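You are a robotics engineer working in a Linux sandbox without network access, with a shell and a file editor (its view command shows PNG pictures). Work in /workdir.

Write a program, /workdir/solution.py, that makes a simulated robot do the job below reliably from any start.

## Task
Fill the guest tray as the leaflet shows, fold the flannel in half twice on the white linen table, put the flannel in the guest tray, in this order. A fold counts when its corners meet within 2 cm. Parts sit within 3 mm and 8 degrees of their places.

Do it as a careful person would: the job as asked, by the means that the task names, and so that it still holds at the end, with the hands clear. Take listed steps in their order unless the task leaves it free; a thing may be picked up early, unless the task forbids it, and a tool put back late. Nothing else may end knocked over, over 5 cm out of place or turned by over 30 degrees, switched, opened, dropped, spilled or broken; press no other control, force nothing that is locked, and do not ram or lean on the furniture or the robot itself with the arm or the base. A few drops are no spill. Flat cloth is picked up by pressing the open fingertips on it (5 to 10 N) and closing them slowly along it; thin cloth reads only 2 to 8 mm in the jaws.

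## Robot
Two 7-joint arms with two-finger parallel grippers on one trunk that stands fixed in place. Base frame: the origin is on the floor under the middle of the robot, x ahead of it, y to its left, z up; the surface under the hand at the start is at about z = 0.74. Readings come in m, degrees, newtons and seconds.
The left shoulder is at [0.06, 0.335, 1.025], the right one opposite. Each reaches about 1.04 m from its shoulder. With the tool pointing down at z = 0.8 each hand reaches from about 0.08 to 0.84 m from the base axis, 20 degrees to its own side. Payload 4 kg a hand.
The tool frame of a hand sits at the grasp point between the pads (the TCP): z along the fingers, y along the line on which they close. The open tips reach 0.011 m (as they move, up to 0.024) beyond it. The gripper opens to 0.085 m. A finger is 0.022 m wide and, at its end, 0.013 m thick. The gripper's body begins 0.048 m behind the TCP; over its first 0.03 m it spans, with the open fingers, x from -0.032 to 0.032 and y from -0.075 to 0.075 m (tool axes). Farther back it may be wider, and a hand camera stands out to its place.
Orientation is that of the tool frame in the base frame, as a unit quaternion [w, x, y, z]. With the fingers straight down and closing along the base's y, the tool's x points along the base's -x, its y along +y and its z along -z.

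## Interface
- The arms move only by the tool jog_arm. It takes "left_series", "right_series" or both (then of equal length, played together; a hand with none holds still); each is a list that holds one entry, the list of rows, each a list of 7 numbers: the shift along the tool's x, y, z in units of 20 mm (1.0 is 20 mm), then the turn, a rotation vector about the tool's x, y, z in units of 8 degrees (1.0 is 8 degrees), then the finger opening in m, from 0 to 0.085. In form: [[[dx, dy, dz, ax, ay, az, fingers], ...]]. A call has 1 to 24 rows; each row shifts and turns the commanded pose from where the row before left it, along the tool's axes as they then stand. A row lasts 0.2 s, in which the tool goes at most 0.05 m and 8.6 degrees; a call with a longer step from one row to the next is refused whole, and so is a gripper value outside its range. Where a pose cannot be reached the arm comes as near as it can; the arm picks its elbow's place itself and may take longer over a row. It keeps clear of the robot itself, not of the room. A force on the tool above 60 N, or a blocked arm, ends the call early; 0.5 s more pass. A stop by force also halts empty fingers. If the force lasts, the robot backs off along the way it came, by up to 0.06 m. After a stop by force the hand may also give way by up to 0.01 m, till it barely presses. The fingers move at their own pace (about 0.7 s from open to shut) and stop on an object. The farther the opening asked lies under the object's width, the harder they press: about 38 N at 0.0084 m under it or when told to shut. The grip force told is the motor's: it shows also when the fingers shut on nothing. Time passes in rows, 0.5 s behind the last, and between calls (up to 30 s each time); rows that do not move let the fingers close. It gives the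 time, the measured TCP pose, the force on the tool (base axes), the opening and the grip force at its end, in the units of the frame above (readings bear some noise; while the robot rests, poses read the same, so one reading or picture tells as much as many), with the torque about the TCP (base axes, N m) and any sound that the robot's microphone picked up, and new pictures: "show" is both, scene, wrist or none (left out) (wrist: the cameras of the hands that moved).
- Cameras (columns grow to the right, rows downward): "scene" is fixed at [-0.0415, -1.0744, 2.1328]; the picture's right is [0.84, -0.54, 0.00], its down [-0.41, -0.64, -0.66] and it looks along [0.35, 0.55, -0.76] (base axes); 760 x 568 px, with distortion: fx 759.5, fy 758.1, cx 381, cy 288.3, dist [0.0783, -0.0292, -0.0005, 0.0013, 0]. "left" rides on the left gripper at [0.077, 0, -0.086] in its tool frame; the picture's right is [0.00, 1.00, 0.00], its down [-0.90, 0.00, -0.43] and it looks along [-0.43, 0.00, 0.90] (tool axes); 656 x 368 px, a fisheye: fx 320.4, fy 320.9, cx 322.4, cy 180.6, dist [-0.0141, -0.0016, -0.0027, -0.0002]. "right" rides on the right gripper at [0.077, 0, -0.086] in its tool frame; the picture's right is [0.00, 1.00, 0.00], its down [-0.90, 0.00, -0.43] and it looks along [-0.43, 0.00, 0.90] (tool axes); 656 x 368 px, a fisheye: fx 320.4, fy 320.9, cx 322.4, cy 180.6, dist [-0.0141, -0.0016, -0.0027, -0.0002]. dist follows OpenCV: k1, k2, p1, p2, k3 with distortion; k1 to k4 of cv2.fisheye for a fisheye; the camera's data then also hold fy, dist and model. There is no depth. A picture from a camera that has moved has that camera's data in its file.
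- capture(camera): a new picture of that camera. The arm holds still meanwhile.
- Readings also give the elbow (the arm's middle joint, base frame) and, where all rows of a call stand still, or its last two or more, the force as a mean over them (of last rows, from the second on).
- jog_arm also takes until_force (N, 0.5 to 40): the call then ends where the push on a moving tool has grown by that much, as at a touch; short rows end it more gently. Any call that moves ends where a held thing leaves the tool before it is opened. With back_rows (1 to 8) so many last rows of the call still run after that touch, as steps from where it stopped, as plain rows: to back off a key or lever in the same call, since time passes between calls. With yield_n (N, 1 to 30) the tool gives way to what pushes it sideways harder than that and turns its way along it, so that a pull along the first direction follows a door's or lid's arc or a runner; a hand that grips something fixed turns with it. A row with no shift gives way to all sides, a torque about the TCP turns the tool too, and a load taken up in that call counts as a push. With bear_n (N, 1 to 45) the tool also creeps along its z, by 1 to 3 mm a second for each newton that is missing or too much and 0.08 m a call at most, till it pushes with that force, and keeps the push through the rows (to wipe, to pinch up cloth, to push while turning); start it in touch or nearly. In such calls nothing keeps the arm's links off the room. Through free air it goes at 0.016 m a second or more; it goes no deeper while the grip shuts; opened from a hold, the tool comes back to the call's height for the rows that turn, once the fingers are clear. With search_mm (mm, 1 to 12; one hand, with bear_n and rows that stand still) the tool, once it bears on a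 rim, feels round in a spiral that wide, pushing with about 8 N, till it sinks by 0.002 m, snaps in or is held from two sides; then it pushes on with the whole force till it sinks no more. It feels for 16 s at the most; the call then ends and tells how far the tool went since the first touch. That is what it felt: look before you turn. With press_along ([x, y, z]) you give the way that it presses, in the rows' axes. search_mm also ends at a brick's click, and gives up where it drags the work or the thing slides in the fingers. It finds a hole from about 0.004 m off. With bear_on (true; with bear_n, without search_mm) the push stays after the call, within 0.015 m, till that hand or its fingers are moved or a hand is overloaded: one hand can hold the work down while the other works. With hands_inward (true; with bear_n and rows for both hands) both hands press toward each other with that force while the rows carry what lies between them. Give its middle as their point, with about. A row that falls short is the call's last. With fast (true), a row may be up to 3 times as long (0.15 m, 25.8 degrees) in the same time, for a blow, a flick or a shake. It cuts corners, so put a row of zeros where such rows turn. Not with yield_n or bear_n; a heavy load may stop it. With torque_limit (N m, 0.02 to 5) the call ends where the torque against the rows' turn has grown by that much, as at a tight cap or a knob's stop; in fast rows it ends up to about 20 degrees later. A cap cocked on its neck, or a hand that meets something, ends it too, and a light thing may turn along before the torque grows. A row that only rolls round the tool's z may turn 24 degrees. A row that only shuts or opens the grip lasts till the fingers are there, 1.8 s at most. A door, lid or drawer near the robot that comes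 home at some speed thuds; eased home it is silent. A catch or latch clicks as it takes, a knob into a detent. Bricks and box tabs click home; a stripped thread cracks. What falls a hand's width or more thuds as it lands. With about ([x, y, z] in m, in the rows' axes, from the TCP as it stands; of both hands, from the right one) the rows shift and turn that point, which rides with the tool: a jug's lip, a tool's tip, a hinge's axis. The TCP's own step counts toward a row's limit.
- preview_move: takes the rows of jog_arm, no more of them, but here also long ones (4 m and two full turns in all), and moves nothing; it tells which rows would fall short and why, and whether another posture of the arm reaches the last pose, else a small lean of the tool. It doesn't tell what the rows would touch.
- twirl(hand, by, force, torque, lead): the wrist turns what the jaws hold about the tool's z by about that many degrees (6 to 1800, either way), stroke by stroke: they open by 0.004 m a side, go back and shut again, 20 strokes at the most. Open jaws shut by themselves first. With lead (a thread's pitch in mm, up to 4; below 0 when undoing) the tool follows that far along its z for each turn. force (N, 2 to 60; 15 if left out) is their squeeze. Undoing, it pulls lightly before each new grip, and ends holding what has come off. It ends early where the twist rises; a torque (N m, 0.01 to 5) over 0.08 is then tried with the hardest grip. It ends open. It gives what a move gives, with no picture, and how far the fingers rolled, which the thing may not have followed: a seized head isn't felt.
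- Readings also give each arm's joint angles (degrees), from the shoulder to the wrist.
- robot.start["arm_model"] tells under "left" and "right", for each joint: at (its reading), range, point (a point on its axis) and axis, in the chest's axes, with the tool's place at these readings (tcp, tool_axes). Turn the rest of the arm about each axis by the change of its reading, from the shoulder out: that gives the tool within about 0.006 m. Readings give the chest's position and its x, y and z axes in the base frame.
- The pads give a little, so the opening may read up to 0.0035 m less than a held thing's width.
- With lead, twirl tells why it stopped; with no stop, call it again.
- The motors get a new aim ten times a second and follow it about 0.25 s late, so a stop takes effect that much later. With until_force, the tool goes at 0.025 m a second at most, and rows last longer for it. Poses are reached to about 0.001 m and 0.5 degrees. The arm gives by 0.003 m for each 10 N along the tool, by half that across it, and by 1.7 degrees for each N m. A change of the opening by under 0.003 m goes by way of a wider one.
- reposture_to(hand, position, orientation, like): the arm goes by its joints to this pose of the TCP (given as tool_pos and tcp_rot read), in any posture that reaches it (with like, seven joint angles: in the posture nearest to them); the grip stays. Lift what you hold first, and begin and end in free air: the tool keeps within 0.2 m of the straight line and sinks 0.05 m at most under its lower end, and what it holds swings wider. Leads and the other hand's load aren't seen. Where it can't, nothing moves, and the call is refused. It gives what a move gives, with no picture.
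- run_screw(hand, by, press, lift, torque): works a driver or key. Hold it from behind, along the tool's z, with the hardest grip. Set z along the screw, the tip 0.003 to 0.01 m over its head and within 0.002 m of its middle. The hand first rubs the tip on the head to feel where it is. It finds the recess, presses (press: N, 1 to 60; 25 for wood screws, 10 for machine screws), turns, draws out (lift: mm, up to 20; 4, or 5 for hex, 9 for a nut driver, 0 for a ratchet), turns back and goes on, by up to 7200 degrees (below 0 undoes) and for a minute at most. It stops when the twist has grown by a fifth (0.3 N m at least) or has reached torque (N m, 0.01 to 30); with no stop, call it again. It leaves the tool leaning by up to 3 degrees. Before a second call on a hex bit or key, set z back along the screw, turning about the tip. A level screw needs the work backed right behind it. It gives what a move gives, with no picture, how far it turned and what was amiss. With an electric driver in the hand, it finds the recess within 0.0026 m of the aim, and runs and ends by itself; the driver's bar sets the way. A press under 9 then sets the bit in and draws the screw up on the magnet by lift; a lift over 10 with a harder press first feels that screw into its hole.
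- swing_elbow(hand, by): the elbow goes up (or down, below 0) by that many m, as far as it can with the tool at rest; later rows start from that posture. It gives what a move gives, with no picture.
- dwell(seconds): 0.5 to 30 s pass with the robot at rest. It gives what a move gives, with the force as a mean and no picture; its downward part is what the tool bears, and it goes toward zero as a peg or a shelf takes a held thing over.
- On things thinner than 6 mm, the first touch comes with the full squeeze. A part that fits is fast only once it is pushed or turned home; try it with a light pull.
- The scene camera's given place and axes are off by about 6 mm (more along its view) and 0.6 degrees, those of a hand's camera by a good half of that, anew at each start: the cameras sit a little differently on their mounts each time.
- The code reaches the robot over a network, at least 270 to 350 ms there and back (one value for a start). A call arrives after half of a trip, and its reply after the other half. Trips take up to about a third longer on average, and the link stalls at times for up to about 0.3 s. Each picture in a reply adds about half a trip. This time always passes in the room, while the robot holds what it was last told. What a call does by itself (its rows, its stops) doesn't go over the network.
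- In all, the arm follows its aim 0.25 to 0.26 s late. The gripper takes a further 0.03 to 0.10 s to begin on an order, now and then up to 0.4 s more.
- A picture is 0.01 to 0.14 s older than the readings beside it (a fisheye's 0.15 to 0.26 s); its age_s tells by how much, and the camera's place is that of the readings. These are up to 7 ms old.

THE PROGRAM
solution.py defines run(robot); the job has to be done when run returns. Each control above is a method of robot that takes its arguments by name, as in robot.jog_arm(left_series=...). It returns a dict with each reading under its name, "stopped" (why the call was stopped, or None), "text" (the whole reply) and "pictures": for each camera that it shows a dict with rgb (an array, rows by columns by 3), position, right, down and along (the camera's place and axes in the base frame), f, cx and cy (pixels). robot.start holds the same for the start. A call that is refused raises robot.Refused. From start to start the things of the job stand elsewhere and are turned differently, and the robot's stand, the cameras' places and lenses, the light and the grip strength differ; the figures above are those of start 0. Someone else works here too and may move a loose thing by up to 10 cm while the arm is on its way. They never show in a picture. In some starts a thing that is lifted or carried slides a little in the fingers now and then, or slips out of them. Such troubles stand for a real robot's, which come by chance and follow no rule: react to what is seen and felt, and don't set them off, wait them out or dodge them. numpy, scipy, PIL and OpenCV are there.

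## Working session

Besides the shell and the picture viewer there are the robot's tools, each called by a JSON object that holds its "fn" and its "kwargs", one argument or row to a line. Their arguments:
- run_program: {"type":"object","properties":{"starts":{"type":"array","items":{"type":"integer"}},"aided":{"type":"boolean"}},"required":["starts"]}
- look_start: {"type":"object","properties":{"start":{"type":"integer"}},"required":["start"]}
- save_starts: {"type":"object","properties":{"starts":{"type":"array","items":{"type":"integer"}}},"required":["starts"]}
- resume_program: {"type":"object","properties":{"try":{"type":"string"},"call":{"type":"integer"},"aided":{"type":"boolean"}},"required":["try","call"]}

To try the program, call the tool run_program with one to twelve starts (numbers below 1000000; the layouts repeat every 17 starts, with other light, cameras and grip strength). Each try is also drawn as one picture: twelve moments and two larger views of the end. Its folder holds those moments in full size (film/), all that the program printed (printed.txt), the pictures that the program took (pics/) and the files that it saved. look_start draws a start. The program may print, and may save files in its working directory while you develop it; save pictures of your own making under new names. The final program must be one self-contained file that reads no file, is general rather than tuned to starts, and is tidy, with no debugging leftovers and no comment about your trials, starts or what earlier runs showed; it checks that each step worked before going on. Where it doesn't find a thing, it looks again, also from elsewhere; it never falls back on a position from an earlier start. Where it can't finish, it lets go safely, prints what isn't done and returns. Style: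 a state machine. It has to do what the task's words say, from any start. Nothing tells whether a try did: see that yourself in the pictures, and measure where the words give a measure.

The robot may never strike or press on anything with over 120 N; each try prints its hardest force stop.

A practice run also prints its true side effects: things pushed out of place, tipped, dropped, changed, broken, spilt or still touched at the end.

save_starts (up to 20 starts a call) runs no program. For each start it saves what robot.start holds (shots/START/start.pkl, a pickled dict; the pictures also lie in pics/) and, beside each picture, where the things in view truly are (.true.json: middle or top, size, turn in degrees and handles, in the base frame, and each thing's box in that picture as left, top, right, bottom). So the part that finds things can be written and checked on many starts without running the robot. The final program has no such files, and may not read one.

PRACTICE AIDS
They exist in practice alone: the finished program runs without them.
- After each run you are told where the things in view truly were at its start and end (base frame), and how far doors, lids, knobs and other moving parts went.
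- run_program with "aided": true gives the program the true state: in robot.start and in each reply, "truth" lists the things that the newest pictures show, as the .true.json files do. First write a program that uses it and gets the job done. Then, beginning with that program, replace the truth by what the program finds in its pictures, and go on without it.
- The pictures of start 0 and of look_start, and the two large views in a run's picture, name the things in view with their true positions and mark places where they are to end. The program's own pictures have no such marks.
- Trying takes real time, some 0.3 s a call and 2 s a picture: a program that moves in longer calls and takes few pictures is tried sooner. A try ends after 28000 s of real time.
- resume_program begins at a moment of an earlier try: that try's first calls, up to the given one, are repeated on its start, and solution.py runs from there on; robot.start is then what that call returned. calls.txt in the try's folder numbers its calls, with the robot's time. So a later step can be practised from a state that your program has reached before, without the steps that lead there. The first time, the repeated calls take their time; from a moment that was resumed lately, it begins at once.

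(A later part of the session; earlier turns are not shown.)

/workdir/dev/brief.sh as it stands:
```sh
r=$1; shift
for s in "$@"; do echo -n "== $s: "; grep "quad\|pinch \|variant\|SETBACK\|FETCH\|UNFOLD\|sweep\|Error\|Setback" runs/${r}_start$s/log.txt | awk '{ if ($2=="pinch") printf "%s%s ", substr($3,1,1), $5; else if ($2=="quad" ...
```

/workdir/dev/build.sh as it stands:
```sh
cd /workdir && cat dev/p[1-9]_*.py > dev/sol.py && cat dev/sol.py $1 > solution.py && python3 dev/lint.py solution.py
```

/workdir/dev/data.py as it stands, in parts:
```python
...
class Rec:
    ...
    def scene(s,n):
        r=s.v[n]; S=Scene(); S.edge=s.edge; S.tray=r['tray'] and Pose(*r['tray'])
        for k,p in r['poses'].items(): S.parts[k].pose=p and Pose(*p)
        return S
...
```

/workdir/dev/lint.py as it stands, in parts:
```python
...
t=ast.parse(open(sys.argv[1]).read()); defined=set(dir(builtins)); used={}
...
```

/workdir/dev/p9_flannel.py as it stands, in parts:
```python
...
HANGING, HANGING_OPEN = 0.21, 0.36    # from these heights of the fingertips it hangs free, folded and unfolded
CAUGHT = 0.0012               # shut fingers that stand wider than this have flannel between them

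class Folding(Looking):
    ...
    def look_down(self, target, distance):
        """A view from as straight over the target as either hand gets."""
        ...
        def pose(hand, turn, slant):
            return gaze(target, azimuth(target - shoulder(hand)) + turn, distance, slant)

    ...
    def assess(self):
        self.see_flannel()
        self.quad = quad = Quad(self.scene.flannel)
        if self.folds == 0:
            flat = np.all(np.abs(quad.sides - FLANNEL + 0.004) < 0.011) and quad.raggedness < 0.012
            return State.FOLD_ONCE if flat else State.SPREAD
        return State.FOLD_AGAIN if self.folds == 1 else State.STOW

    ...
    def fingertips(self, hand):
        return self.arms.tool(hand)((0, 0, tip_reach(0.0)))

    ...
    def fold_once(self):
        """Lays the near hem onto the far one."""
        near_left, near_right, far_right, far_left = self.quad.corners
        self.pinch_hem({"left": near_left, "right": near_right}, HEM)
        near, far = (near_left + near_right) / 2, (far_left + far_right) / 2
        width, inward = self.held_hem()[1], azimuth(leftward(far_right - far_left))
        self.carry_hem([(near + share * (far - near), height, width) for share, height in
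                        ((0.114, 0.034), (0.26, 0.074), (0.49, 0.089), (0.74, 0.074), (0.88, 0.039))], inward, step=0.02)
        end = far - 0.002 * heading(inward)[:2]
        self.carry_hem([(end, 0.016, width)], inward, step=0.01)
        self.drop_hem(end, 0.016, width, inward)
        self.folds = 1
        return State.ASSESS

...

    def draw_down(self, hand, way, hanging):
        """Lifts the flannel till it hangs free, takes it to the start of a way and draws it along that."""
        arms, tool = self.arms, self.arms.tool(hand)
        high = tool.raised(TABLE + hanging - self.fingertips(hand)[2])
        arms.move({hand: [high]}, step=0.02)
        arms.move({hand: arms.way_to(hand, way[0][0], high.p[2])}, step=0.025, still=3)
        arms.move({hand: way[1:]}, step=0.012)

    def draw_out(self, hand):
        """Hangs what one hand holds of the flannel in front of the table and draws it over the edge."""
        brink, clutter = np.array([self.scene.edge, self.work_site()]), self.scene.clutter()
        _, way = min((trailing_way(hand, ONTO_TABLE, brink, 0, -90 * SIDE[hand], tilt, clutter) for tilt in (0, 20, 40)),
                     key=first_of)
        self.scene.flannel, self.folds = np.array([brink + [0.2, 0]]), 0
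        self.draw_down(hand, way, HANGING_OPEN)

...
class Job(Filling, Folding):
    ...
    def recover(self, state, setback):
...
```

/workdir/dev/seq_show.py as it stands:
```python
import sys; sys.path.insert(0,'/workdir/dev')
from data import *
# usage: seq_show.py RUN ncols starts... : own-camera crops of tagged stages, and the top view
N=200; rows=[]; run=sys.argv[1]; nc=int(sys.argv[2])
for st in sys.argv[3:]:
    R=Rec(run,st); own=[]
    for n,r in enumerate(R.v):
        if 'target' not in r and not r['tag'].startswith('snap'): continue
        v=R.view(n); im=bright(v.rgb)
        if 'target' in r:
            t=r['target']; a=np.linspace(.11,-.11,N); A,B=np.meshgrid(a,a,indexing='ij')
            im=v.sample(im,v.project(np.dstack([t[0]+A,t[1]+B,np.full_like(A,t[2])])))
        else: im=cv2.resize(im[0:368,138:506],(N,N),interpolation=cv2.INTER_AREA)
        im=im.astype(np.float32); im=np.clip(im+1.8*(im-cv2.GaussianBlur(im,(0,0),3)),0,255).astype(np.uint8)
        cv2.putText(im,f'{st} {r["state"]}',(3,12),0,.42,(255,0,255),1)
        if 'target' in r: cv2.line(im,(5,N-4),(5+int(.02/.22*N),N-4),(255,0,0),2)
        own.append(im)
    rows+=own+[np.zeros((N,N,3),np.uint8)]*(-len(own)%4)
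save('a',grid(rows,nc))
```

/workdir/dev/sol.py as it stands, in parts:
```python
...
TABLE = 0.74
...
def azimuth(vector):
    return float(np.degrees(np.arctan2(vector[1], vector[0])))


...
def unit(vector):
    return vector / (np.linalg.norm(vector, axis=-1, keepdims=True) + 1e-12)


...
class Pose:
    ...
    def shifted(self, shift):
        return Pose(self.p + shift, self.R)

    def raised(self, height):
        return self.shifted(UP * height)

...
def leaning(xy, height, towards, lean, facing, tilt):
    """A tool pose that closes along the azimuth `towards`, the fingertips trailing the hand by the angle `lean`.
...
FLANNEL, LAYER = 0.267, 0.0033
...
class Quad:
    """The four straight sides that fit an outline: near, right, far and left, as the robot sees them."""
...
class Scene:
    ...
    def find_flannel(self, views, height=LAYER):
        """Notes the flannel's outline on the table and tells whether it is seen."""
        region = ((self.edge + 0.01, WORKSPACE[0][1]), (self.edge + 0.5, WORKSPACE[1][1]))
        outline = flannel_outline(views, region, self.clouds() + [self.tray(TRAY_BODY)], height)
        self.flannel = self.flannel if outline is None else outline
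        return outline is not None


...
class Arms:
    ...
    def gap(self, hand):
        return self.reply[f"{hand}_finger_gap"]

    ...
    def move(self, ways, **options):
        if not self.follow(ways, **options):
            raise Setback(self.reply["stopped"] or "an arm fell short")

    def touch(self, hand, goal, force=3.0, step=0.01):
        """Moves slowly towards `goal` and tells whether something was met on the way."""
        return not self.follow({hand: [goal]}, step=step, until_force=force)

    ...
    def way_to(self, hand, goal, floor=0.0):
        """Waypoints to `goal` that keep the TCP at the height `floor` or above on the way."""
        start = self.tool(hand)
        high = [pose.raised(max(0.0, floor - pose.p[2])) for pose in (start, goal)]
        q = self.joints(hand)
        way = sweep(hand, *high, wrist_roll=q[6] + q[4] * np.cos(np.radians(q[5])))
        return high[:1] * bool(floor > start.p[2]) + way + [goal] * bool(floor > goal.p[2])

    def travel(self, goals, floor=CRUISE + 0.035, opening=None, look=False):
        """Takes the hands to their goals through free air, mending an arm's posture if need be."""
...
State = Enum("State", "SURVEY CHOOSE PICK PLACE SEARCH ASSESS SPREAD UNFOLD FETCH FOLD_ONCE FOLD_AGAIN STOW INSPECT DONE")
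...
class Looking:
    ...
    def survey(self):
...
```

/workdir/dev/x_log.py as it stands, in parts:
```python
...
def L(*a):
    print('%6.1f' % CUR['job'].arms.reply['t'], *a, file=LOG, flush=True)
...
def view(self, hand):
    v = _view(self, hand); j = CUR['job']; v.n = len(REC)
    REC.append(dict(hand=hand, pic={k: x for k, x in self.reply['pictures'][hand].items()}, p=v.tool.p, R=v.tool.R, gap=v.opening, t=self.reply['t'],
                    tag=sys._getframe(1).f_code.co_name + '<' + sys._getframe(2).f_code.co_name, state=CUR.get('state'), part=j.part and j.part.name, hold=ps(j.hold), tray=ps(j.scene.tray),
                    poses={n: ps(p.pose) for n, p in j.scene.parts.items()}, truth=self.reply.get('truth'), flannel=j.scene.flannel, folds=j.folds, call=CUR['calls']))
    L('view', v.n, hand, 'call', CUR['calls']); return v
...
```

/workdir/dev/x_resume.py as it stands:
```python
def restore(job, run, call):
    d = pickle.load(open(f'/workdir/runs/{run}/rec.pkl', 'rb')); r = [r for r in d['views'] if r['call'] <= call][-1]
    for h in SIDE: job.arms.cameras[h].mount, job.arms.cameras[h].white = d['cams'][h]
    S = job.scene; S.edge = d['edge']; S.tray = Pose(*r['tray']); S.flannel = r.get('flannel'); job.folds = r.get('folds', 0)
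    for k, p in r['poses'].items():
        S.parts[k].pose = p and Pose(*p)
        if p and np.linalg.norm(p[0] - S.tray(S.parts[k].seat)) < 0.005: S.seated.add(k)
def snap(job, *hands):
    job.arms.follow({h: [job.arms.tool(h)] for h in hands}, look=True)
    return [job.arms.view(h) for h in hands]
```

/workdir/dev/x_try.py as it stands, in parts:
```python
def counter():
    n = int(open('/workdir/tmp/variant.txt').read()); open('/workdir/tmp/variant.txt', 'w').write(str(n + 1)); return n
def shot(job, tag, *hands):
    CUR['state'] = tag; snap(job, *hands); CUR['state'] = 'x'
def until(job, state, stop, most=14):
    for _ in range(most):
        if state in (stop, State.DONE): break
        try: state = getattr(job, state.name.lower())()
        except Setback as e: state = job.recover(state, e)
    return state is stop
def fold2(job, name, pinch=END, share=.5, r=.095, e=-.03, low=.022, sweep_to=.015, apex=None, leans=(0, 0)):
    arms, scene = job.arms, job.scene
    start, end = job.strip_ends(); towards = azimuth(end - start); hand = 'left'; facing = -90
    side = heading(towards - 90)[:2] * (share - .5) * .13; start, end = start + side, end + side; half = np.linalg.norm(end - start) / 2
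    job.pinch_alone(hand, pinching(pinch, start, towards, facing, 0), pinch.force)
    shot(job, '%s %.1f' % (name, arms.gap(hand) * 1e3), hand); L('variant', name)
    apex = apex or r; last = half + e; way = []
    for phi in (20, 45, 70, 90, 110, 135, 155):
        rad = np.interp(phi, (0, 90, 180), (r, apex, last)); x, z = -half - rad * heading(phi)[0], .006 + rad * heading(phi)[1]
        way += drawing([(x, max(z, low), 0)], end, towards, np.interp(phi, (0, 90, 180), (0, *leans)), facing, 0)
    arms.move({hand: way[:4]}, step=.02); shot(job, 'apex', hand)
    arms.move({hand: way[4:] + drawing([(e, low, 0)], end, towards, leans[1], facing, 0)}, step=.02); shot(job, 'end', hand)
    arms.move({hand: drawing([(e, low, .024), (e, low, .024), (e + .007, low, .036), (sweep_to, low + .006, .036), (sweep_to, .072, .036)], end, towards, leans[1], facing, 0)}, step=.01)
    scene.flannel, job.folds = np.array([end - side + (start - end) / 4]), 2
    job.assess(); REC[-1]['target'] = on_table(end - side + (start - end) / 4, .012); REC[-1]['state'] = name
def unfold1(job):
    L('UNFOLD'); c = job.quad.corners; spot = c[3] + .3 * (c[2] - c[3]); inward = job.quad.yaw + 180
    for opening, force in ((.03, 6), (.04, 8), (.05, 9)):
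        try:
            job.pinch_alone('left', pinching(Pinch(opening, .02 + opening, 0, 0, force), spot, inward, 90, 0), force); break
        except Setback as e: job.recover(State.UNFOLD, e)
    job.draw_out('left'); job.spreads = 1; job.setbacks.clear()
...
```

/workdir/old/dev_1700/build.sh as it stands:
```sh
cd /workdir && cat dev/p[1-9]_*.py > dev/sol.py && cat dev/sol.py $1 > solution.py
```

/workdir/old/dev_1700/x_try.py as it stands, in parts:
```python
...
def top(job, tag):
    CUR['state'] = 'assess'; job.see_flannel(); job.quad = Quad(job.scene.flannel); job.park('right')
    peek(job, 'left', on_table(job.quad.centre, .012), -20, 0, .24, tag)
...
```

{"fn": "run_program", "kwargs": {
  "starts": [0,4,5,8,10,11,12,14],
  "aided": true
}}

```text
start 0: the program ran to its end; ended at 524 s after 165 calls; force stops 0; side effects: none; picture: runs/048_start0/film.png
truly, at the start (base frame, m): guest tray middle [0.603, -0.04, 0.754], turned -71.0 degrees; guest soap dish middle [0.428, -0.256, 0.753], turned -95.0 degrees; guest soap middle [0.385, -0.364, 0.751], turned -47.0 degrees; rinsing tumbler middle [0.707, -0.283, 0.783], turned -47.0 degrees; cotton pad jar middle [0.825, -0.258, 0.763], turned 97.0 degrees; jar lid middle [0.529, -0.511, 0.755], turned -13.0 degrees; small shampoo bottle middle [0.563, -0.401, 0.78], turned -155.0 degrees; small conditioner bottle middle [0.699, -0.464, 0.78], turned 71.0 degrees; small lotion bottle middle [0.456, -0.4, 0.78], turned 4.0 degrees; flannel middle [0.632, 0.219, 0.758]; white linen table top [0.685, 0.05, 0.74], turned 90.0 degrees; guest tray top [0.527, -0.065, 0.746], turned -71.0 degrees; guest tray leaflet middle [0.929, 0.05, 0.873], turned -90.0 degrees
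truly, at the end (base frame, m): guest tray middle [0.603, -0.04, 0.754], turned -71.0 degrees; guest soap dish middle [0.428, -0.256, 0.753], turned -95.0 degrees; guest soap middle [0.385, -0.364, 0.751], turned -47.0 degrees; rinsing tumbler middle [0.707, -0.283, 0.783], turned -47.0 degrees; cotton pad jar middle [0.825, -0.258, 0.763], turned 97.0 degrees; jar lid middle [0.529, -0.511, 0.755], turned -13.0 degrees; small shampoo bottle middle [0.563, -0.401, 0.78], turned -155.0 degrees; small conditioner bottle middle [0.699, -0.464, 0.78], turned 71.0 degrees; small lotion bottle middle [0.456, -0.4, 0.78], turned 4.0 degrees; flannel middle [0.595, 0.351, 0.753]; white linen table top [0.685, 0.05, 0.74], turned 90.0 degrees; guest tray top [0.527, -0.065, 0.746], turned -71.0 degrees

start 4: the program ran to its end; ended at 214 s after 62 calls; force stops 0; side effects: guest flannel is still touched; picture: runs/048_start4/film.png
truly, at the start (base frame, m): guest tray middle [0.714, -0.116, 0.754], turned -78.0 degrees; guest soap dish middle [0.639, -0.347, 0.753], turned -90.0 degrees; guest soap middle [0.591, -0.477, 0.751], turned 9.0 degrees; rinsing tumbler middle [0.775, -0.464, 0.783], turned 20.0 degrees; cotton pad jar middle [0.554, -0.359, 0.763], turned 18.0 degrees; jar lid middle [0.79, -0.34, 0.755], turned -149.0 degrees; small shampoo bottle middle [0.48, -0.493, 0.78], turned 140.0 degrees; small conditioner bottle middle [0.686, -0.477, 0.78], turned 81.0 degrees; small lotion bottle middle [0.619, -0.568, 0.78], turned 48.0 degrees; flannel middle [0.611, 0.119, 0.755]; white linen table top [0.785, -0.05, 0.74], turned 90.0 degrees; guest tray top [0.635, -0.133, 0.746], turned -78.0 degrees
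truly, at the end (base frame, m): guest tray middle [0.714, -0.116, 0.754], turned -78.0 degrees; guest soap dish middle [0.639, -0.347, 0.753], turned -90.0 degrees; guest soap middle [0.591, -0.477, 0.751], turned 9.0 degrees; rinsing tumbler middle [0.775, -0.464, 0.783], turned 20.0 degrees; cotton pad jar middle [0.554, -0.359, 0.763], turned 18.0 degrees; jar lid middle [0.79, -0.34, 0.755], turned -149.0 degrees; small shampoo bottle middle [0.48, -0.493, 0.78], turned 140.0 degrees; small conditioner bottle middle [0.686, -0.477, 0.78], turned 81.0 degrees; small lotion bottle middle [0.619, -0.568, 0.78], turned 48.0 degrees; flannel middle [0.727, 0.274, 0.916]; white linen table top [0.785, -0.05, 0.74], turned 90.0 degrees; guest tray top [0.635, -0.133, 0.746], turned -78.0 degrees
EXC Setback('an arm fell short')

start 5: the program ran to its end; ended at 725 s after 242 calls; force stops 0; side effects: none; picture: runs/048_start5/film.png
truly, at the start (base frame, m): guest tray middle [0.614, -0.087, 0.754], turned 75.0 degrees; guest soap dish middle [0.475, -0.342, 0.753], turned -18.0 degrees; guest soap middle [0.604, -0.548, 0.751], turned -155.0 degrees; rinsing tumbler middle [0.92, -0.328, 0.783], turned -111.0 degrees; cotton pad jar middle [0.573, -0.343, 0.763], turned 11.0 degrees; jar lid middle [0.742, -0.427, 0.755], turned -160.0 degrees; small shampoo bottle middle [0.798, -0.353, 0.78], turned -140.0 degrees; small conditioner bottle middle [0.646, -0.363, 0.78], turned 55.0 degrees; small lotion bottle middle [0.583, -0.422, 0.78], turned 169.0 degrees; flannel middle [0.592, 0.209, 0.755]; white linen table top [0.735, 0.0, 0.74], turned 90.0 degrees; guest tray top [0.692, -0.107, 0.746], turned 75.0 degrees
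truly, at the end (base frame, m): guest tray middle [0.614, -0.087, 0.754], turned 75.0 degrees; guest soap dish middle [0.475, -0.342, 0.753], turned -18.0 degrees; guest soap middle [0.604, -0.548, 0.751], turned -155.0 degrees; rinsing tumbler middle [0.92, -0.328, 0.783], turned -111.0 degrees; cotton pad jar middle [0.573, -0.343, 0.763], turned 11.0 degrees; jar lid middle [0.742, -0.427, 0.755], turned -160.0 degrees; small shampoo bottle middle [0.798, -0.353, 0.78], turned -140.0 degrees; small conditioner bottle middle [0.646, -0.363, 0.78], turned 55.0 degrees; small lotion bottle middle [0.583, -0.422, 0.78], turned 169.0 degrees; flannel middle [0.684, 0.304, 0.753]; white linen table top [0.735, 0.0, 0.74], turned 90.0 degrees; guest tray top [0.692, -0.107, 0.746], turned 75.0 degrees; guest tray leaflet middle [0.949, 0.046, 0.873], turned -95.0 degrees
SPREAD: the fingers did not catch the flannel
SPREAD: the fingers did not catch the flannel

start 8: the program ran to its end; ended at 571 s after 181 calls; force stops 0; side effects: none; picture: runs/048_start8/film.png
truly, at the start (base frame, m): guest tray middle [0.605, -0.124, 0.754], turned -72.0 degrees; guest soap dish middle [0.546, -0.336, 0.753], turned -160.0 degrees; guest soap middle [0.424, -0.413, 0.751], turned -66.0 degrees; rinsing tumbler middle [0.533, -0.446, 0.783], turned 99.0 degrees; cotton pad jar middle [0.413, -0.558, 0.763], turned 98.0 degrees; jar lid middle [0.834, -0.325, 0.755], turned -29.0 degrees; small shampoo bottle middle [0.353, -0.473, 0.78], turned 103.0 degrees; small conditioner bottle middle [0.667, -0.425, 0.78], turned 94.0 degrees; small lotion bottle middle [0.4, -0.347, 0.78], turned -89.0 degrees; flannel middle [0.503, 0.083, 0.757];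 white linen table top [0.685, -0.05, 0.74], turned 90.0 degrees; guest tray top [0.528, -0.149, 0.746], turned -72.0 degrees
truly, at the end (base frame, m): guest tray middle [0.605, -0.124, 0.754], turned -72.0 degrees; guest soap dish middle [0.546, -0.336, 0.753], turned -160.0 degrees; guest soap middle [0.424, -0.413, 0.751], turned -66.0 degrees; rinsing tumbler middle [0.533, -0.446, 0.783], turned 99.0 degrees; cotton pad jar middle [0.413, -0.558, 0.763], turned 98.0 degrees; jar lid middle [0.834, -0.325, 0.755], turned -29.0 degrees; small shampoo bottle middle [0.353, -0.473, 0.78], turned 103.0 degrees; small conditioner bottle middle [0.667, -0.425, 0.78], turned 94.0 degrees; small lotion bottle middle [0.4, -0.347, 0.78], turned -89.0 degrees; flannel middle [0.622, 0.252, 0.754]; white linen table top [0.685, -0.05, 0.74], turned 90.0 degrees; guest tray top [0.528, -0.149, 0.746], turned -72.0 degrees; guest tray leaflet middle [0.928, -0.029, 0.873], turned -90.0 degrees

start 10: the program ran to its end; ended at 383 s after 117 calls; force stops 0; side effects: guest flannel is still touched; picture: runs/048_start10/film.png
truly, at the start (base frame, m): guest tray middle [0.61, -0.04, 0.754], turned -89.0 degrees; guest soap dish middle [0.522, -0.211, 0.753], turned 70.0 degrees; guest soap middle [0.509, -0.37, 0.751], turned -166.0 degrees; rinsing tumbler middle [0.867, -0.32, 0.783], turned -167.0 degrees; cotton pad jar middle [0.567, -0.453, 0.763], turned -130.0 degrees; jar lid middle [0.689, -0.235, 0.755], turned -103.0 degrees; small shampoo bottle middle [0.772, -0.32, 0.78], turned 60.0 degrees; small conditioner bottle middle [0.581, -0.354, 0.78], turned 81.0 degrees; small lotion bottle middle [0.764, -0.406, 0.78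], turned -88.0 degrees; flannel middle [0.645, 0.327, 0.756]; white linen table top [0.735, 0.1, 0.74], turned 90.0 degrees; guest tray top [0.529, -0.042, 0.746], turned -89.0 degrees
truly, at the end (base frame, m): guest tray middle [0.61, -0.04, 0.754], turned -89.0 degrees; guest soap dish middle [0.522, -0.211, 0.753], turned 70.0 degrees; guest soap middle [0.509, -0.37, 0.751], turned -166.0 degrees; rinsing tumbler middle [0.867, -0.32, 0.783], turned -167.0 degrees; cotton pad jar middle [0.567, -0.453, 0.763], turned -130.0 degrees; jar lid middle [0.689, -0.235, 0.755], turned -103.0 degrees; small shampoo bottle middle [0.772, -0.32, 0.78], turned 60.0 degrees; small conditioner bottle middle [0.581, -0.354, 0.78], turned 81.0 degrees; small lotion bottle middle [0.764, -0.406, 0.78], turned -88.0 degrees; flannel middle [0.697, 0.358, 0.904]; white linen table top [0.735, 0.1, 0.74], turned 90.0 degrees; guest tray top [0.529, -0.042, 0.746], turned -89.0 degrees
EXC Setback('an arm fell short')

start 11: the program ran to its end; ended at 284 s after 83 calls; force stops 0; side effects: none; picture: runs/048_start11/film.png
truly, at the start (base frame, m): guest tray middle [0.601, -0.127, 0.754], turned 86.0 degrees; guest soap dish middle [0.485, -0.381, 0.753], turned -88.0 degrees; guest soap middle [0.536, -0.505, 0.751], turned -166.0 degrees; rinsing tumbler middle [0.736, -0.518, 0.783], turned -176.0 degrees; cotton pad jar middle [0.683, -0.379, 0.763], turned -163.0 degrees; jar lid middle [0.631, -0.511, 0.755], turned 3.0 degrees; small shampoo bottle middle [0.426, -0.59, 0.78], turned 120.0 degrees; small conditioner bottle middle [0.564, -0.391, 0.78], turned -174.0 degrees; small lotion bottle middle [0.471, -0.463, 0.78], turned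 19.0 degrees; flannel middle [0.568, 0.195, 0.756]; white linen table top [0.735, -0.05, 0.74], turned 90.0 degrees; guest tray top [0.682, -0.133, 0.746], turned 86.0 degrees
truly, at the end (base frame, m): guest tray middle [0.601, -0.127, 0.754], turned 86.0 degrees; guest soap dish middle [0.485, -0.381, 0.753], turned -88.0 degrees; guest soap middle [0.536, -0.505, 0.751], turned -166.0 degrees; rinsing tumbler middle [0.736, -0.518, 0.783], turned -176.0 degrees; cotton pad jar middle [0.683, -0.379, 0.763], turned -163.0 degrees; jar lid middle [0.631, -0.511, 0.755], turned 3.0 degrees; small shampoo bottle middle [0.426, -0.59, 0.78], turned 120.0 degrees; small conditioner bottle middle [0.564, -0.391, 0.78], turned -174.0 degrees; small lotion bottle middle [0.471, -0.463, 0.78], turned 19.0 degrees; flannel middle [0.584, 0.182, 0.747]; white linen table top [0.735, -0.05, 0.74], turned 90.0 degrees; guest tray top [0.682, -0.133, 0.746], turned 86.0 degrees; guest tray leaflet middle [0.911, -0.112, 0.873], turned -91.0 degrees
EXC Setback('an arm fell short')

start 12: the program ran to its end; ended at 679 s after 217 calls; force stops 0; side effects: none; picture: runs/048_start12/film.png
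truly, at the start (base frame, m): guest tray middle [0.568, -0.06, 0.754], turned -103.0 degrees; guest soap dish middle [0.398, -0.266, 0.753], turned -120.0 degrees; guest soap middle [0.602, -0.375, 0.751], turned -165.0 degrees; rinsing tumbler middle [0.758, -0.337, 0.783], turned 121.0 degrees; cotton pad jar middle [0.669, -0.453, 0.763], turned 61.0 degrees; jar lid middle [0.521, -0.305, 0.755], turned 18.0 degrees; small shampoo bottle middle [0.382, -0.377, 0.78], turned 162.0 degrees; small conditioner bottle middle [0.594, -0.232, 0.78], turned -31.0 degrees; small lotion bottle middle [0.631, -0.302, 0.78], turned -94.0 degrees; flannel middle [0.569, 0.277, 0.757]; white linen table top [0.685, 0.05, 0.74], turned 90.0 degrees; guest tray top [0.489, -0.043, 0.746], turned -103.0 degrees; guest tray leaflet middle [0.908, -0.036, 0.873], turned -88.0 degrees
truly, at the end (base frame, m): guest tray middle [0.568, -0.06, 0.754], turned -103.0 degrees; guest soap dish middle [0.398, -0.266, 0.753], turned -120.0 degrees; guest soap middle [0.602, -0.375, 0.751], turned -165.0 degrees; rinsing tumbler middle [0.758, -0.337, 0.783], turned 121.0 degrees; cotton pad jar middle [0.669, -0.453, 0.763], turned 61.0 degrees; jar lid middle [0.521, -0.305, 0.755], turned 18.0 degrees; small shampoo bottle middle [0.382, -0.377, 0.78], turned 162.0 degrees; small conditioner bottle middle [0.594, -0.232, 0.78], turned -31.0 degrees; small lotion bottle middle [0.631, -0.302, 0.78], turned -94.0 degrees; flannel middle [0.599, 0.318, 0.754]; white linen table top [0.685, 0.05, 0.74], turned 90.0 degrees; guest tray top [0.489, -0.043, 0.746], turned -103.0 degrees
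SPREAD: an arm fell short

start 14: the program ran to its end; ended at 368 s after 111 calls; force stops 0; side effects: none; picture: runs/048_start14/film.png
truly, at the start (base frame, m): guest tray middle [0.588, -0.033, 0.754], turned -90.0 degrees; guest soap dish middle [0.39, -0.198, 0.753], turned -8.0 degrees; guest soap middle [0.428, -0.448, 0.751], turned -154.0 degrees; rinsing tumbler middle [0.63, -0.338, 0.783], turned -85.0 degrees; cotton pad jar middle [0.748, -0.402, 0.763], turned 24.0 degrees; jar lid middle [0.48, -0.204, 0.755], turned -6.0 degrees; small shampoo bottle middle [0.627, -0.259, 0.78], turned 81.0 degrees; small conditioner bottle middle [0.528, -0.364, 0.78], turned 97.0 degrees; small lotion bottle middle [0.412, -0.337, 0.78], turned -82.0 degrees; flannel middle [0.63, 0.277, 0.755]; white linen table top [0.685, 0.05, 0.74], turned 90.0 degrees; guest tray top [0.507, -0.034, 0.746], turned -90.0 degrees
truly, at the end (base frame, m): guest tray middle [0.588, -0.033, 0.754], turned -90.0 degrees; guest soap dish middle [0.39, -0.198, 0.753], turned -8.0 degrees; guest soap middle [0.428, -0.448, 0.751], turned -154.0 degrees; rinsing tumbler middle [0.63, -0.338, 0.783], turned -85.0 degrees; cotton pad jar middle [0.748, -0.402, 0.763], turned 24.0 degrees; jar lid middle [0.48, -0.204, 0.755], turned -6.0 degrees; small shampoo bottle middle [0.627, -0.259, 0.78], turned 81.0 degrees; small conditioner bottle middle [0.528, -0.364, 0.78], turned 97.0 degrees; small lotion bottle middle [0.412, -0.337, 0.78], turned -82.0 degrees; flannel middle [0.539, 0.253, 0.749]; white linen table top [0.685, 0.05, 0.74], turned 90.0 degrees; guest tray top [0.507, -0.034, 0.746], turned -90.0 degrees; guest tray leaflet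 middle [0.911, 0.155, 0.873], turned -91.0 degrees
SPREAD: the right arm cannot get there (it found no way there; nothing moved)
SPREAD: the right arm cannot get there (it found no way there; nothing moved)
SPREAD: the right arm cannot get there (it found no way there; nothing moved)
SPREAD: the right arm cannot get there (it found no way there; nothing moved)
```

```bash
cd /workdir; sh dev/brief.sh 048 0 4 5 8 10 11 12 14; python3 dev/seq_show.py 048 8 0 4 5 8 10 11 12 14
```

```text
== 0: q0(a0.45 r17) r8.6 l3.3 q0(a0.97 r8) l7.7 r4.3 q1(267 129 263 130 r5) l6.0 variant A     | q2(139 144 160 139 r14) 
  UNFOLD l4.7 q0(a0.38 r38) r3.1 l4.0 q0(a0.97 r5) l8.1 r3.0 q1(269 129 260 128 r4) l8.0 variant B     | q2(134 134 155 136 r8) 
  UNFOLD l8.4 q0(a0.51 r8) r5.3 l4.0 q0(a0.77 r27) r4.5 l7.1 q0(a0.97 r6) l2.7 r3.1 q1(268 130 263 132 r3) l7.6 variant C     | q2(138 142 144 133 r8) 
== 4: q0(a0.46 r22) r4.0 l5.9 q0(a0.96 r10) l6.0 r3.4 q1(269 130 261 130 r6) l7.7 variant C     | q2(136 142 154 131 r10) 
  UNFOLD l8.5 Setback(self.reply["stopped"] or "an arm fell short") | an arm fell short   | 
== 5: q0(a0.43 r18) r3.1 l3.1 q0(a0.95 r9) r2.2 l5.5 q0(a0.97 r5) l3.8 r3.1 q1(267 130 265 131 r2) l9.9 variant D     | q2(140 140 150 131 r6) 
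  UNFOLD l4.8 q0(a0.51 r18) r2.9 l4.3 q0(a0.80 r14) r7.9 l2.4 q0(a0.97 r9) l5.5 r2.9 q1(267 131 264 129 r3) l10.3 variant A     | q2(135 143 157 131 r10) 
  UNFOLD l8.0 q0(a0.35 r22) r3.4 l0.1 SETBACK the fingers did not catch | q0(a0.35 r22) r7.3 l0.0 SETBACK the fingers did not catch | q0(a0.35 r22) r5.0 l8.4 q0(a0.73 r27) r4.0 l5.2 q0(a0.98 r4) l6.1 r3.0 q1(268 131 263 129 r4) l6.6 variant B     | q2(138 146 160 140 r16) 
== 8: q0(a0.45 r22) r3.2 l6.9 q0(a0.97 r7) l3.5 r2.3 q1(268 131 260 126 r8) l8.6 variant A     | q2(142 141 150 137 r7) 
  UNFOLD l3.7 q0(a0.49 r34) r3.7 l3.3 q0(a0.98 r2) l2.6 r4.7 q1(266 136 263 129 r8) l6.5 variant B     | q2(136 134 142 142 r7) 
  UNFOLD l3.5 q0(a0.54 r13) r4.3 l4.1 q0(a0.69 r11) r3.6 l3.3 q0(a0.67 r16) r4.6 l4.3 q0(a0.97 r6) l2.5 r2.8 q1(267 129 266 132 r2) l10.6 variant C     | q2(141 143 147 132 r4) 
== 10: q0(a0.43 r20) r3.4 l3.4 q0(a0.97 r6) l5.9 r4.5 q1(269 130 265 131 r3) l8.3 variant C     | q2(141 143 164 143 r14) 
  UNFOLD l6.0 q0(a0.54 r25) r8.0 l4.4 q0(a0.97 r6) l3.2 r3.3 q1(269 131 267 130 r2) l8.7 variant D     | q2(142 141 155 138 r10) 
  UNFOLD l6.1 Setback(self.reply["stopped"] or "an arm fell short") | an arm fell short   | 
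== 11: q0(a0.46 r19) r4.4 l4.0 q0(a0.95 r12) r3.6 l6.3 q0(a0.98 r5) l4.2 r7.9 q1(268 128 264 132 r3) l9.6 variant B     | q2(137 138 152 131 r4) 
  UNFOLD l4.5 Setback(self.reply["stopped"] or "an arm fell short") | an arm fell short   | 
== 12: q0(a0.44 r23) r3.6 l3.5 q0(a0.95 r9) r2.5 l3.9 q0(a0.98 r6) l2.9 r4.2 q1(268 130 261 130 r7) l6.9 variant D     | q2(134 133 147 133 r3) 
  UNFOLD l8.4 q0(a0.51 r33) r4.1 l29.5 q0(a0.41 r26) r7.0 l3.7 q0(a0.62 r15) r4.9 l4.0 SETBACK an arm fell short  | q0(a0.61 r23) r4.0 l2.8 q0(a0.96 r6) l6.7 r2.7 q1(263 131 265 130 r2) l8.4 variant A     | q2(142 139 152 137 r6) 
  UNFOLD l4.5 q0(a0.48 r33) r4.3 l6.1 q0(a0.97 r4) l6.6 r6.0 q1(268 130 261 130 r4) l4.9 variant B     | q2(140 144 155 142 r15) 
== 14: q0(a0.46 r25) r3.2 l4.0 q0(a0.97 r7) l4.0 r2.7 q1(265 132 262 128 r6) l6.8 variant B     | q2(134 143 147 138 r11) 
  UNFOLD l4.6 q0(a0.44 r46) SETBACK the right arm cannot get | q0(a0.44 r46) SETBACK the right arm cannot get | q0(a0.44 r46) SETBACK the right arm cannot get | q0(a0.44 r47) SETBACK the right arm cannot get | 
```

View /workdir/tmp/a.png

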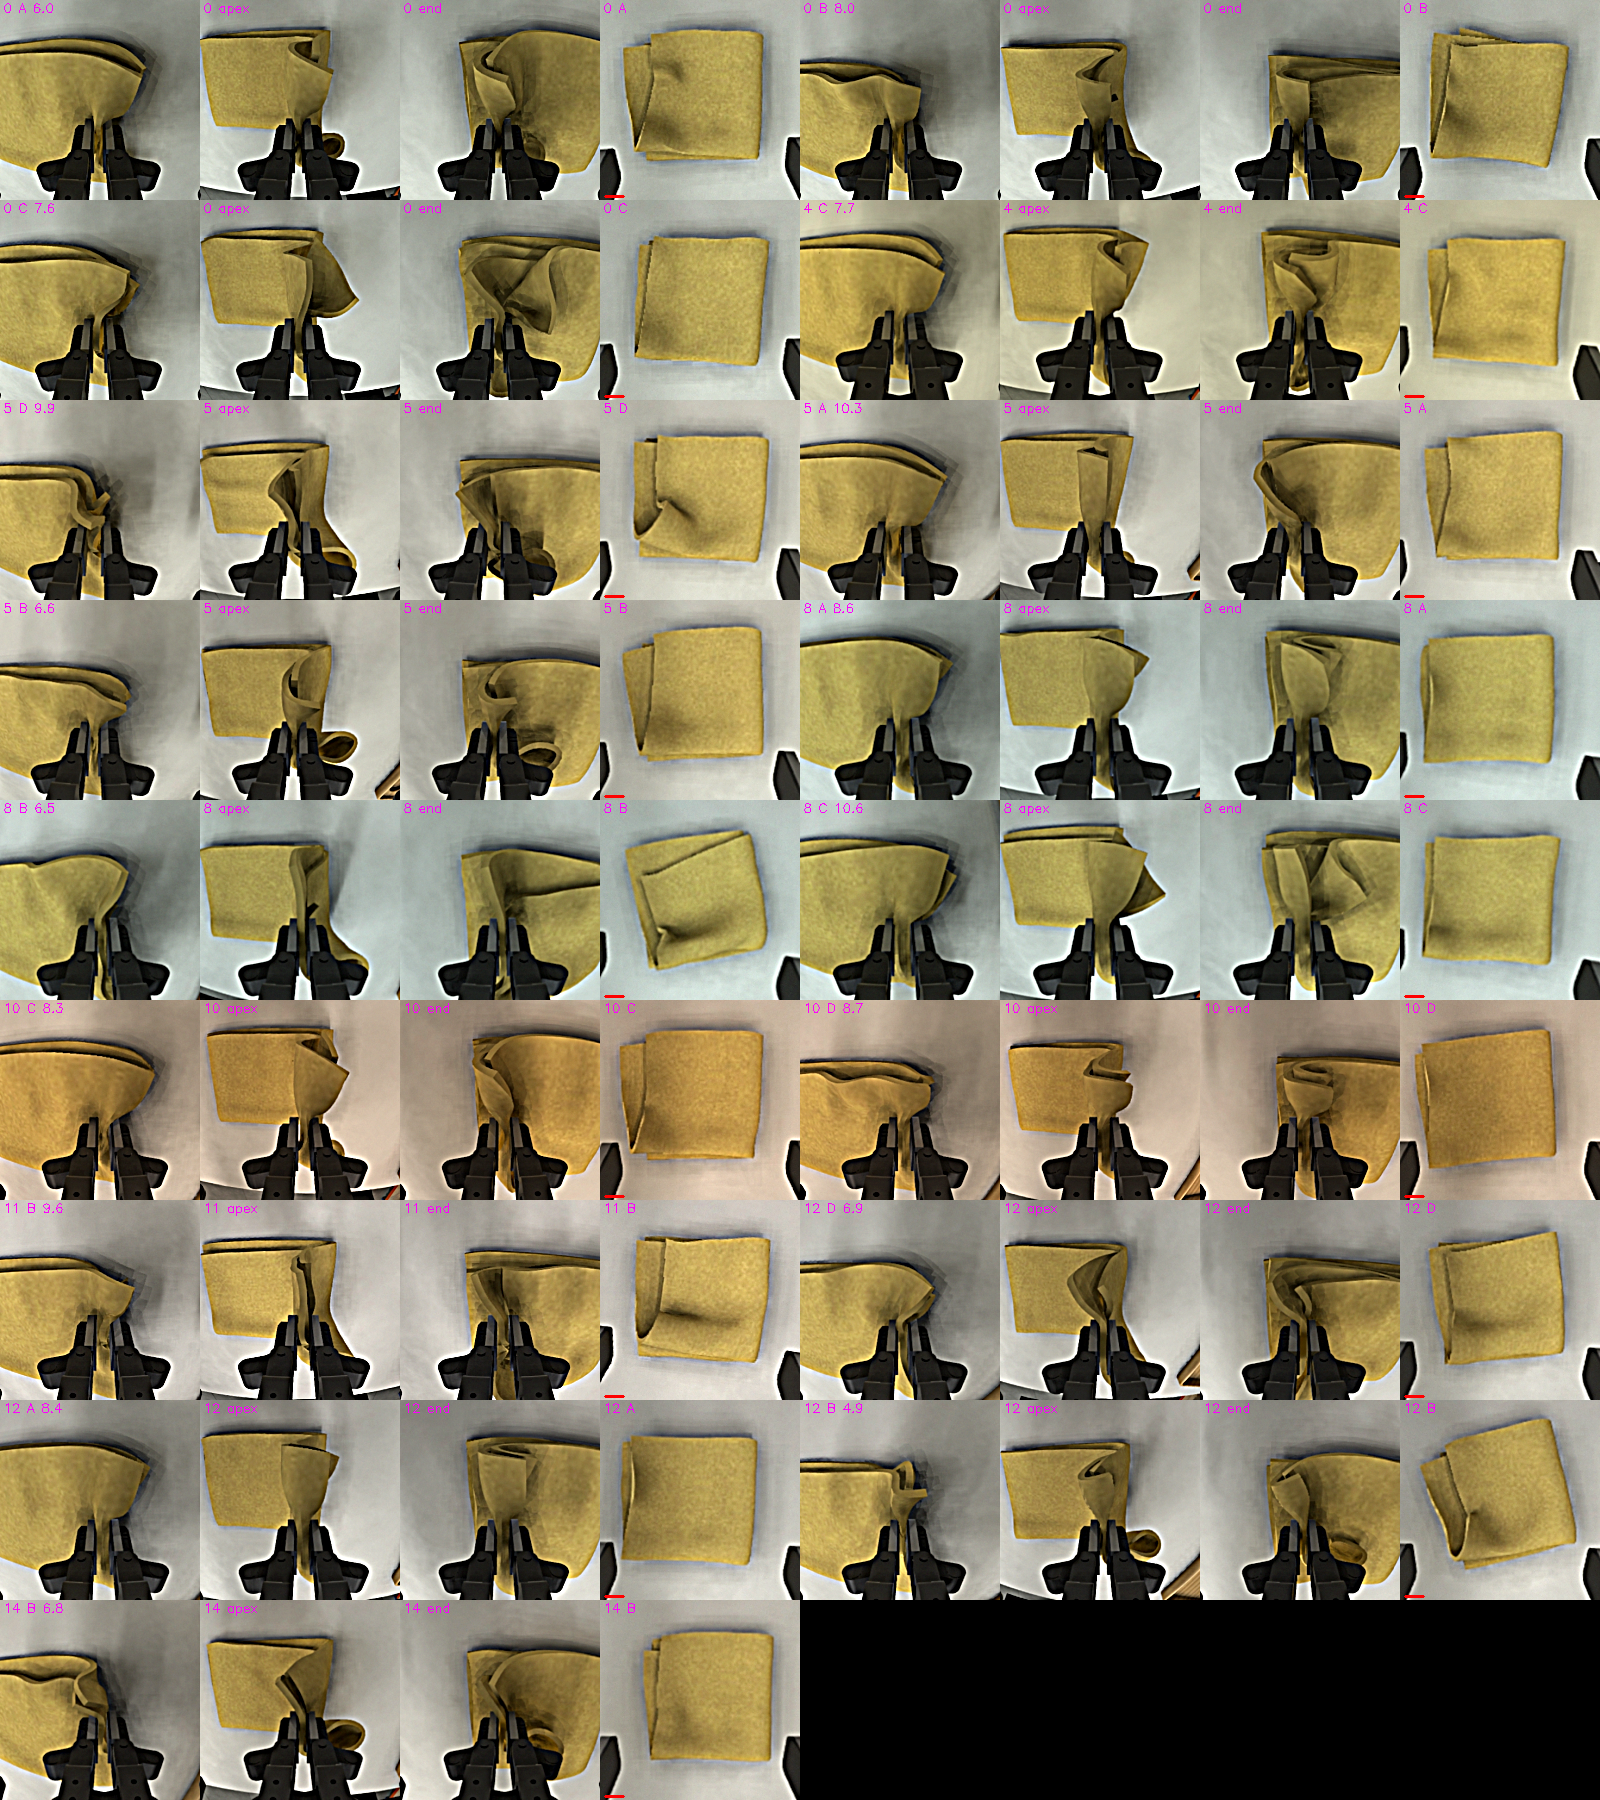

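```bash
cd /workdir
python3 - <<'EOF'
p='dev/p9_flannel.py'; s=open(p).read()
old=s[s.index("    def draw_down("):s.index("    def draw_out(")]
new='''    def draw_down(self, hand, way, hanging):
        """Lifts the flannel till it hangs free, takes it to the start of a way and draws it along that."""
        arms, tool = self.arms, self.arms.tool(hand)
        lift = TABLE + hanging - self.fingertips(hand)[2]
        start = way[0][0].raised(tool.p[2] + lift - way[0][0].p[2])
        passage = arms.way_to(hand, start.shifted((0.06, 0, 0)))
        passage = [pose.raised((tool.p[2] + lift - pose.p[2]) / 2) for pose in passage]
        arms.move({hand: [tool.raised(0.1)] + passage + [start, way[0][0]]}, step=0.025, still=3)
        arms.move({hand: way[1:]}, step=0.02)

'''
s=s.replace(old,new)
s=s.replace("        near, far = (near_left + near_right) / 2, (far_left + far_right) / 2\n","        near, far = (near_left + near_right) / 2, (far_left + far_right) / 2 + [0, SHEAR]\n")
s=s.replace("CAUGHT = 0.0012 ","SHEAR = 0.0\nCAUGHT = 0.0012 ")
open(p,'w').write(s)
p='dev/x_try.py'; s=open(p).read()
s=s.replace("shot(job, 'apex', hand)","pass").replace("; shot(job, 'end', hand)","").replace("shot(job, '%s %.1f' % (name, arms.gap(hand) * 1e3), hand); ","name = '%s %.1f' % (name, arms.gap(hand) * 1e3); ")
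s=s[:s.index("V = [")]+'''def top(job, tag, target):
    job.look_down(target, .28); job.scene.find_flannel([job.arms.view('left')], 2 * LAYER); job.quad = Quad(job.scene.flannel); REC[-1]['target'] = target; REC[-1]['state'] = tag
def stroke(job, force, length, inset=(.05, .028)):
    arms = job.arms; c = job.quad.corners; out = unit(c[3] - c[2]); far = unit(c[3] - c[0])
    spot = c[3] - inset[0] * out - inset[1] * far; tool = leaning(spot, 0, azimuth(out), 0, -90, 0)
    arms.travel({'left': tool.raised(.06)}, opening=0); arms.move({'left': [tool.raised(.035)]}); arms.touch('left', tool.raised(.004), 1.5, step=.004); t = arms.tool('left')
    arms.move({'left': [t, t, t, t.shifted(np.r_[out * length, 0])]}, step=.002, bear_n=force)
    L('variant stroke z %.1f' % ((job.fingertips('left')[2] - TABLE) * 1e3)); arms.move({'left': [arms.tool('left').raised(.04)]}, step=.02)
def dev_run(job):
    global SHEAR
    first = counter(); job.survey()
    for k in range(2):
        SHEAR = (0, .009)[(first + k) % 2]; force = (2, 5)[first // 2 % 2]
        if not until(job, State.ASSESS, State.FOLD_AGAIN, 20): return
        try:
            fold2(job, 's%d' % (SHEAR * 1e3), apex=.1); target = REC[-1]['target']
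            for i in range(3):
                stroke(job, force, .008); top(job, '%dN %dmm' % (force, 8 * i + 8), target)
        except Setback as e: L('SETBACK', e); job.recover(State.FOLD_AGAIN, e); job.assess()
        if k < 1: unfold1(job)
'''
open(p,'w').write(s)
EOF
echo 0 > tmp/variant.txt; sh dev/build.sh "dev/x_log.py dev/x_resume.py dev/x_try.py"
```

```text
(no output)
```

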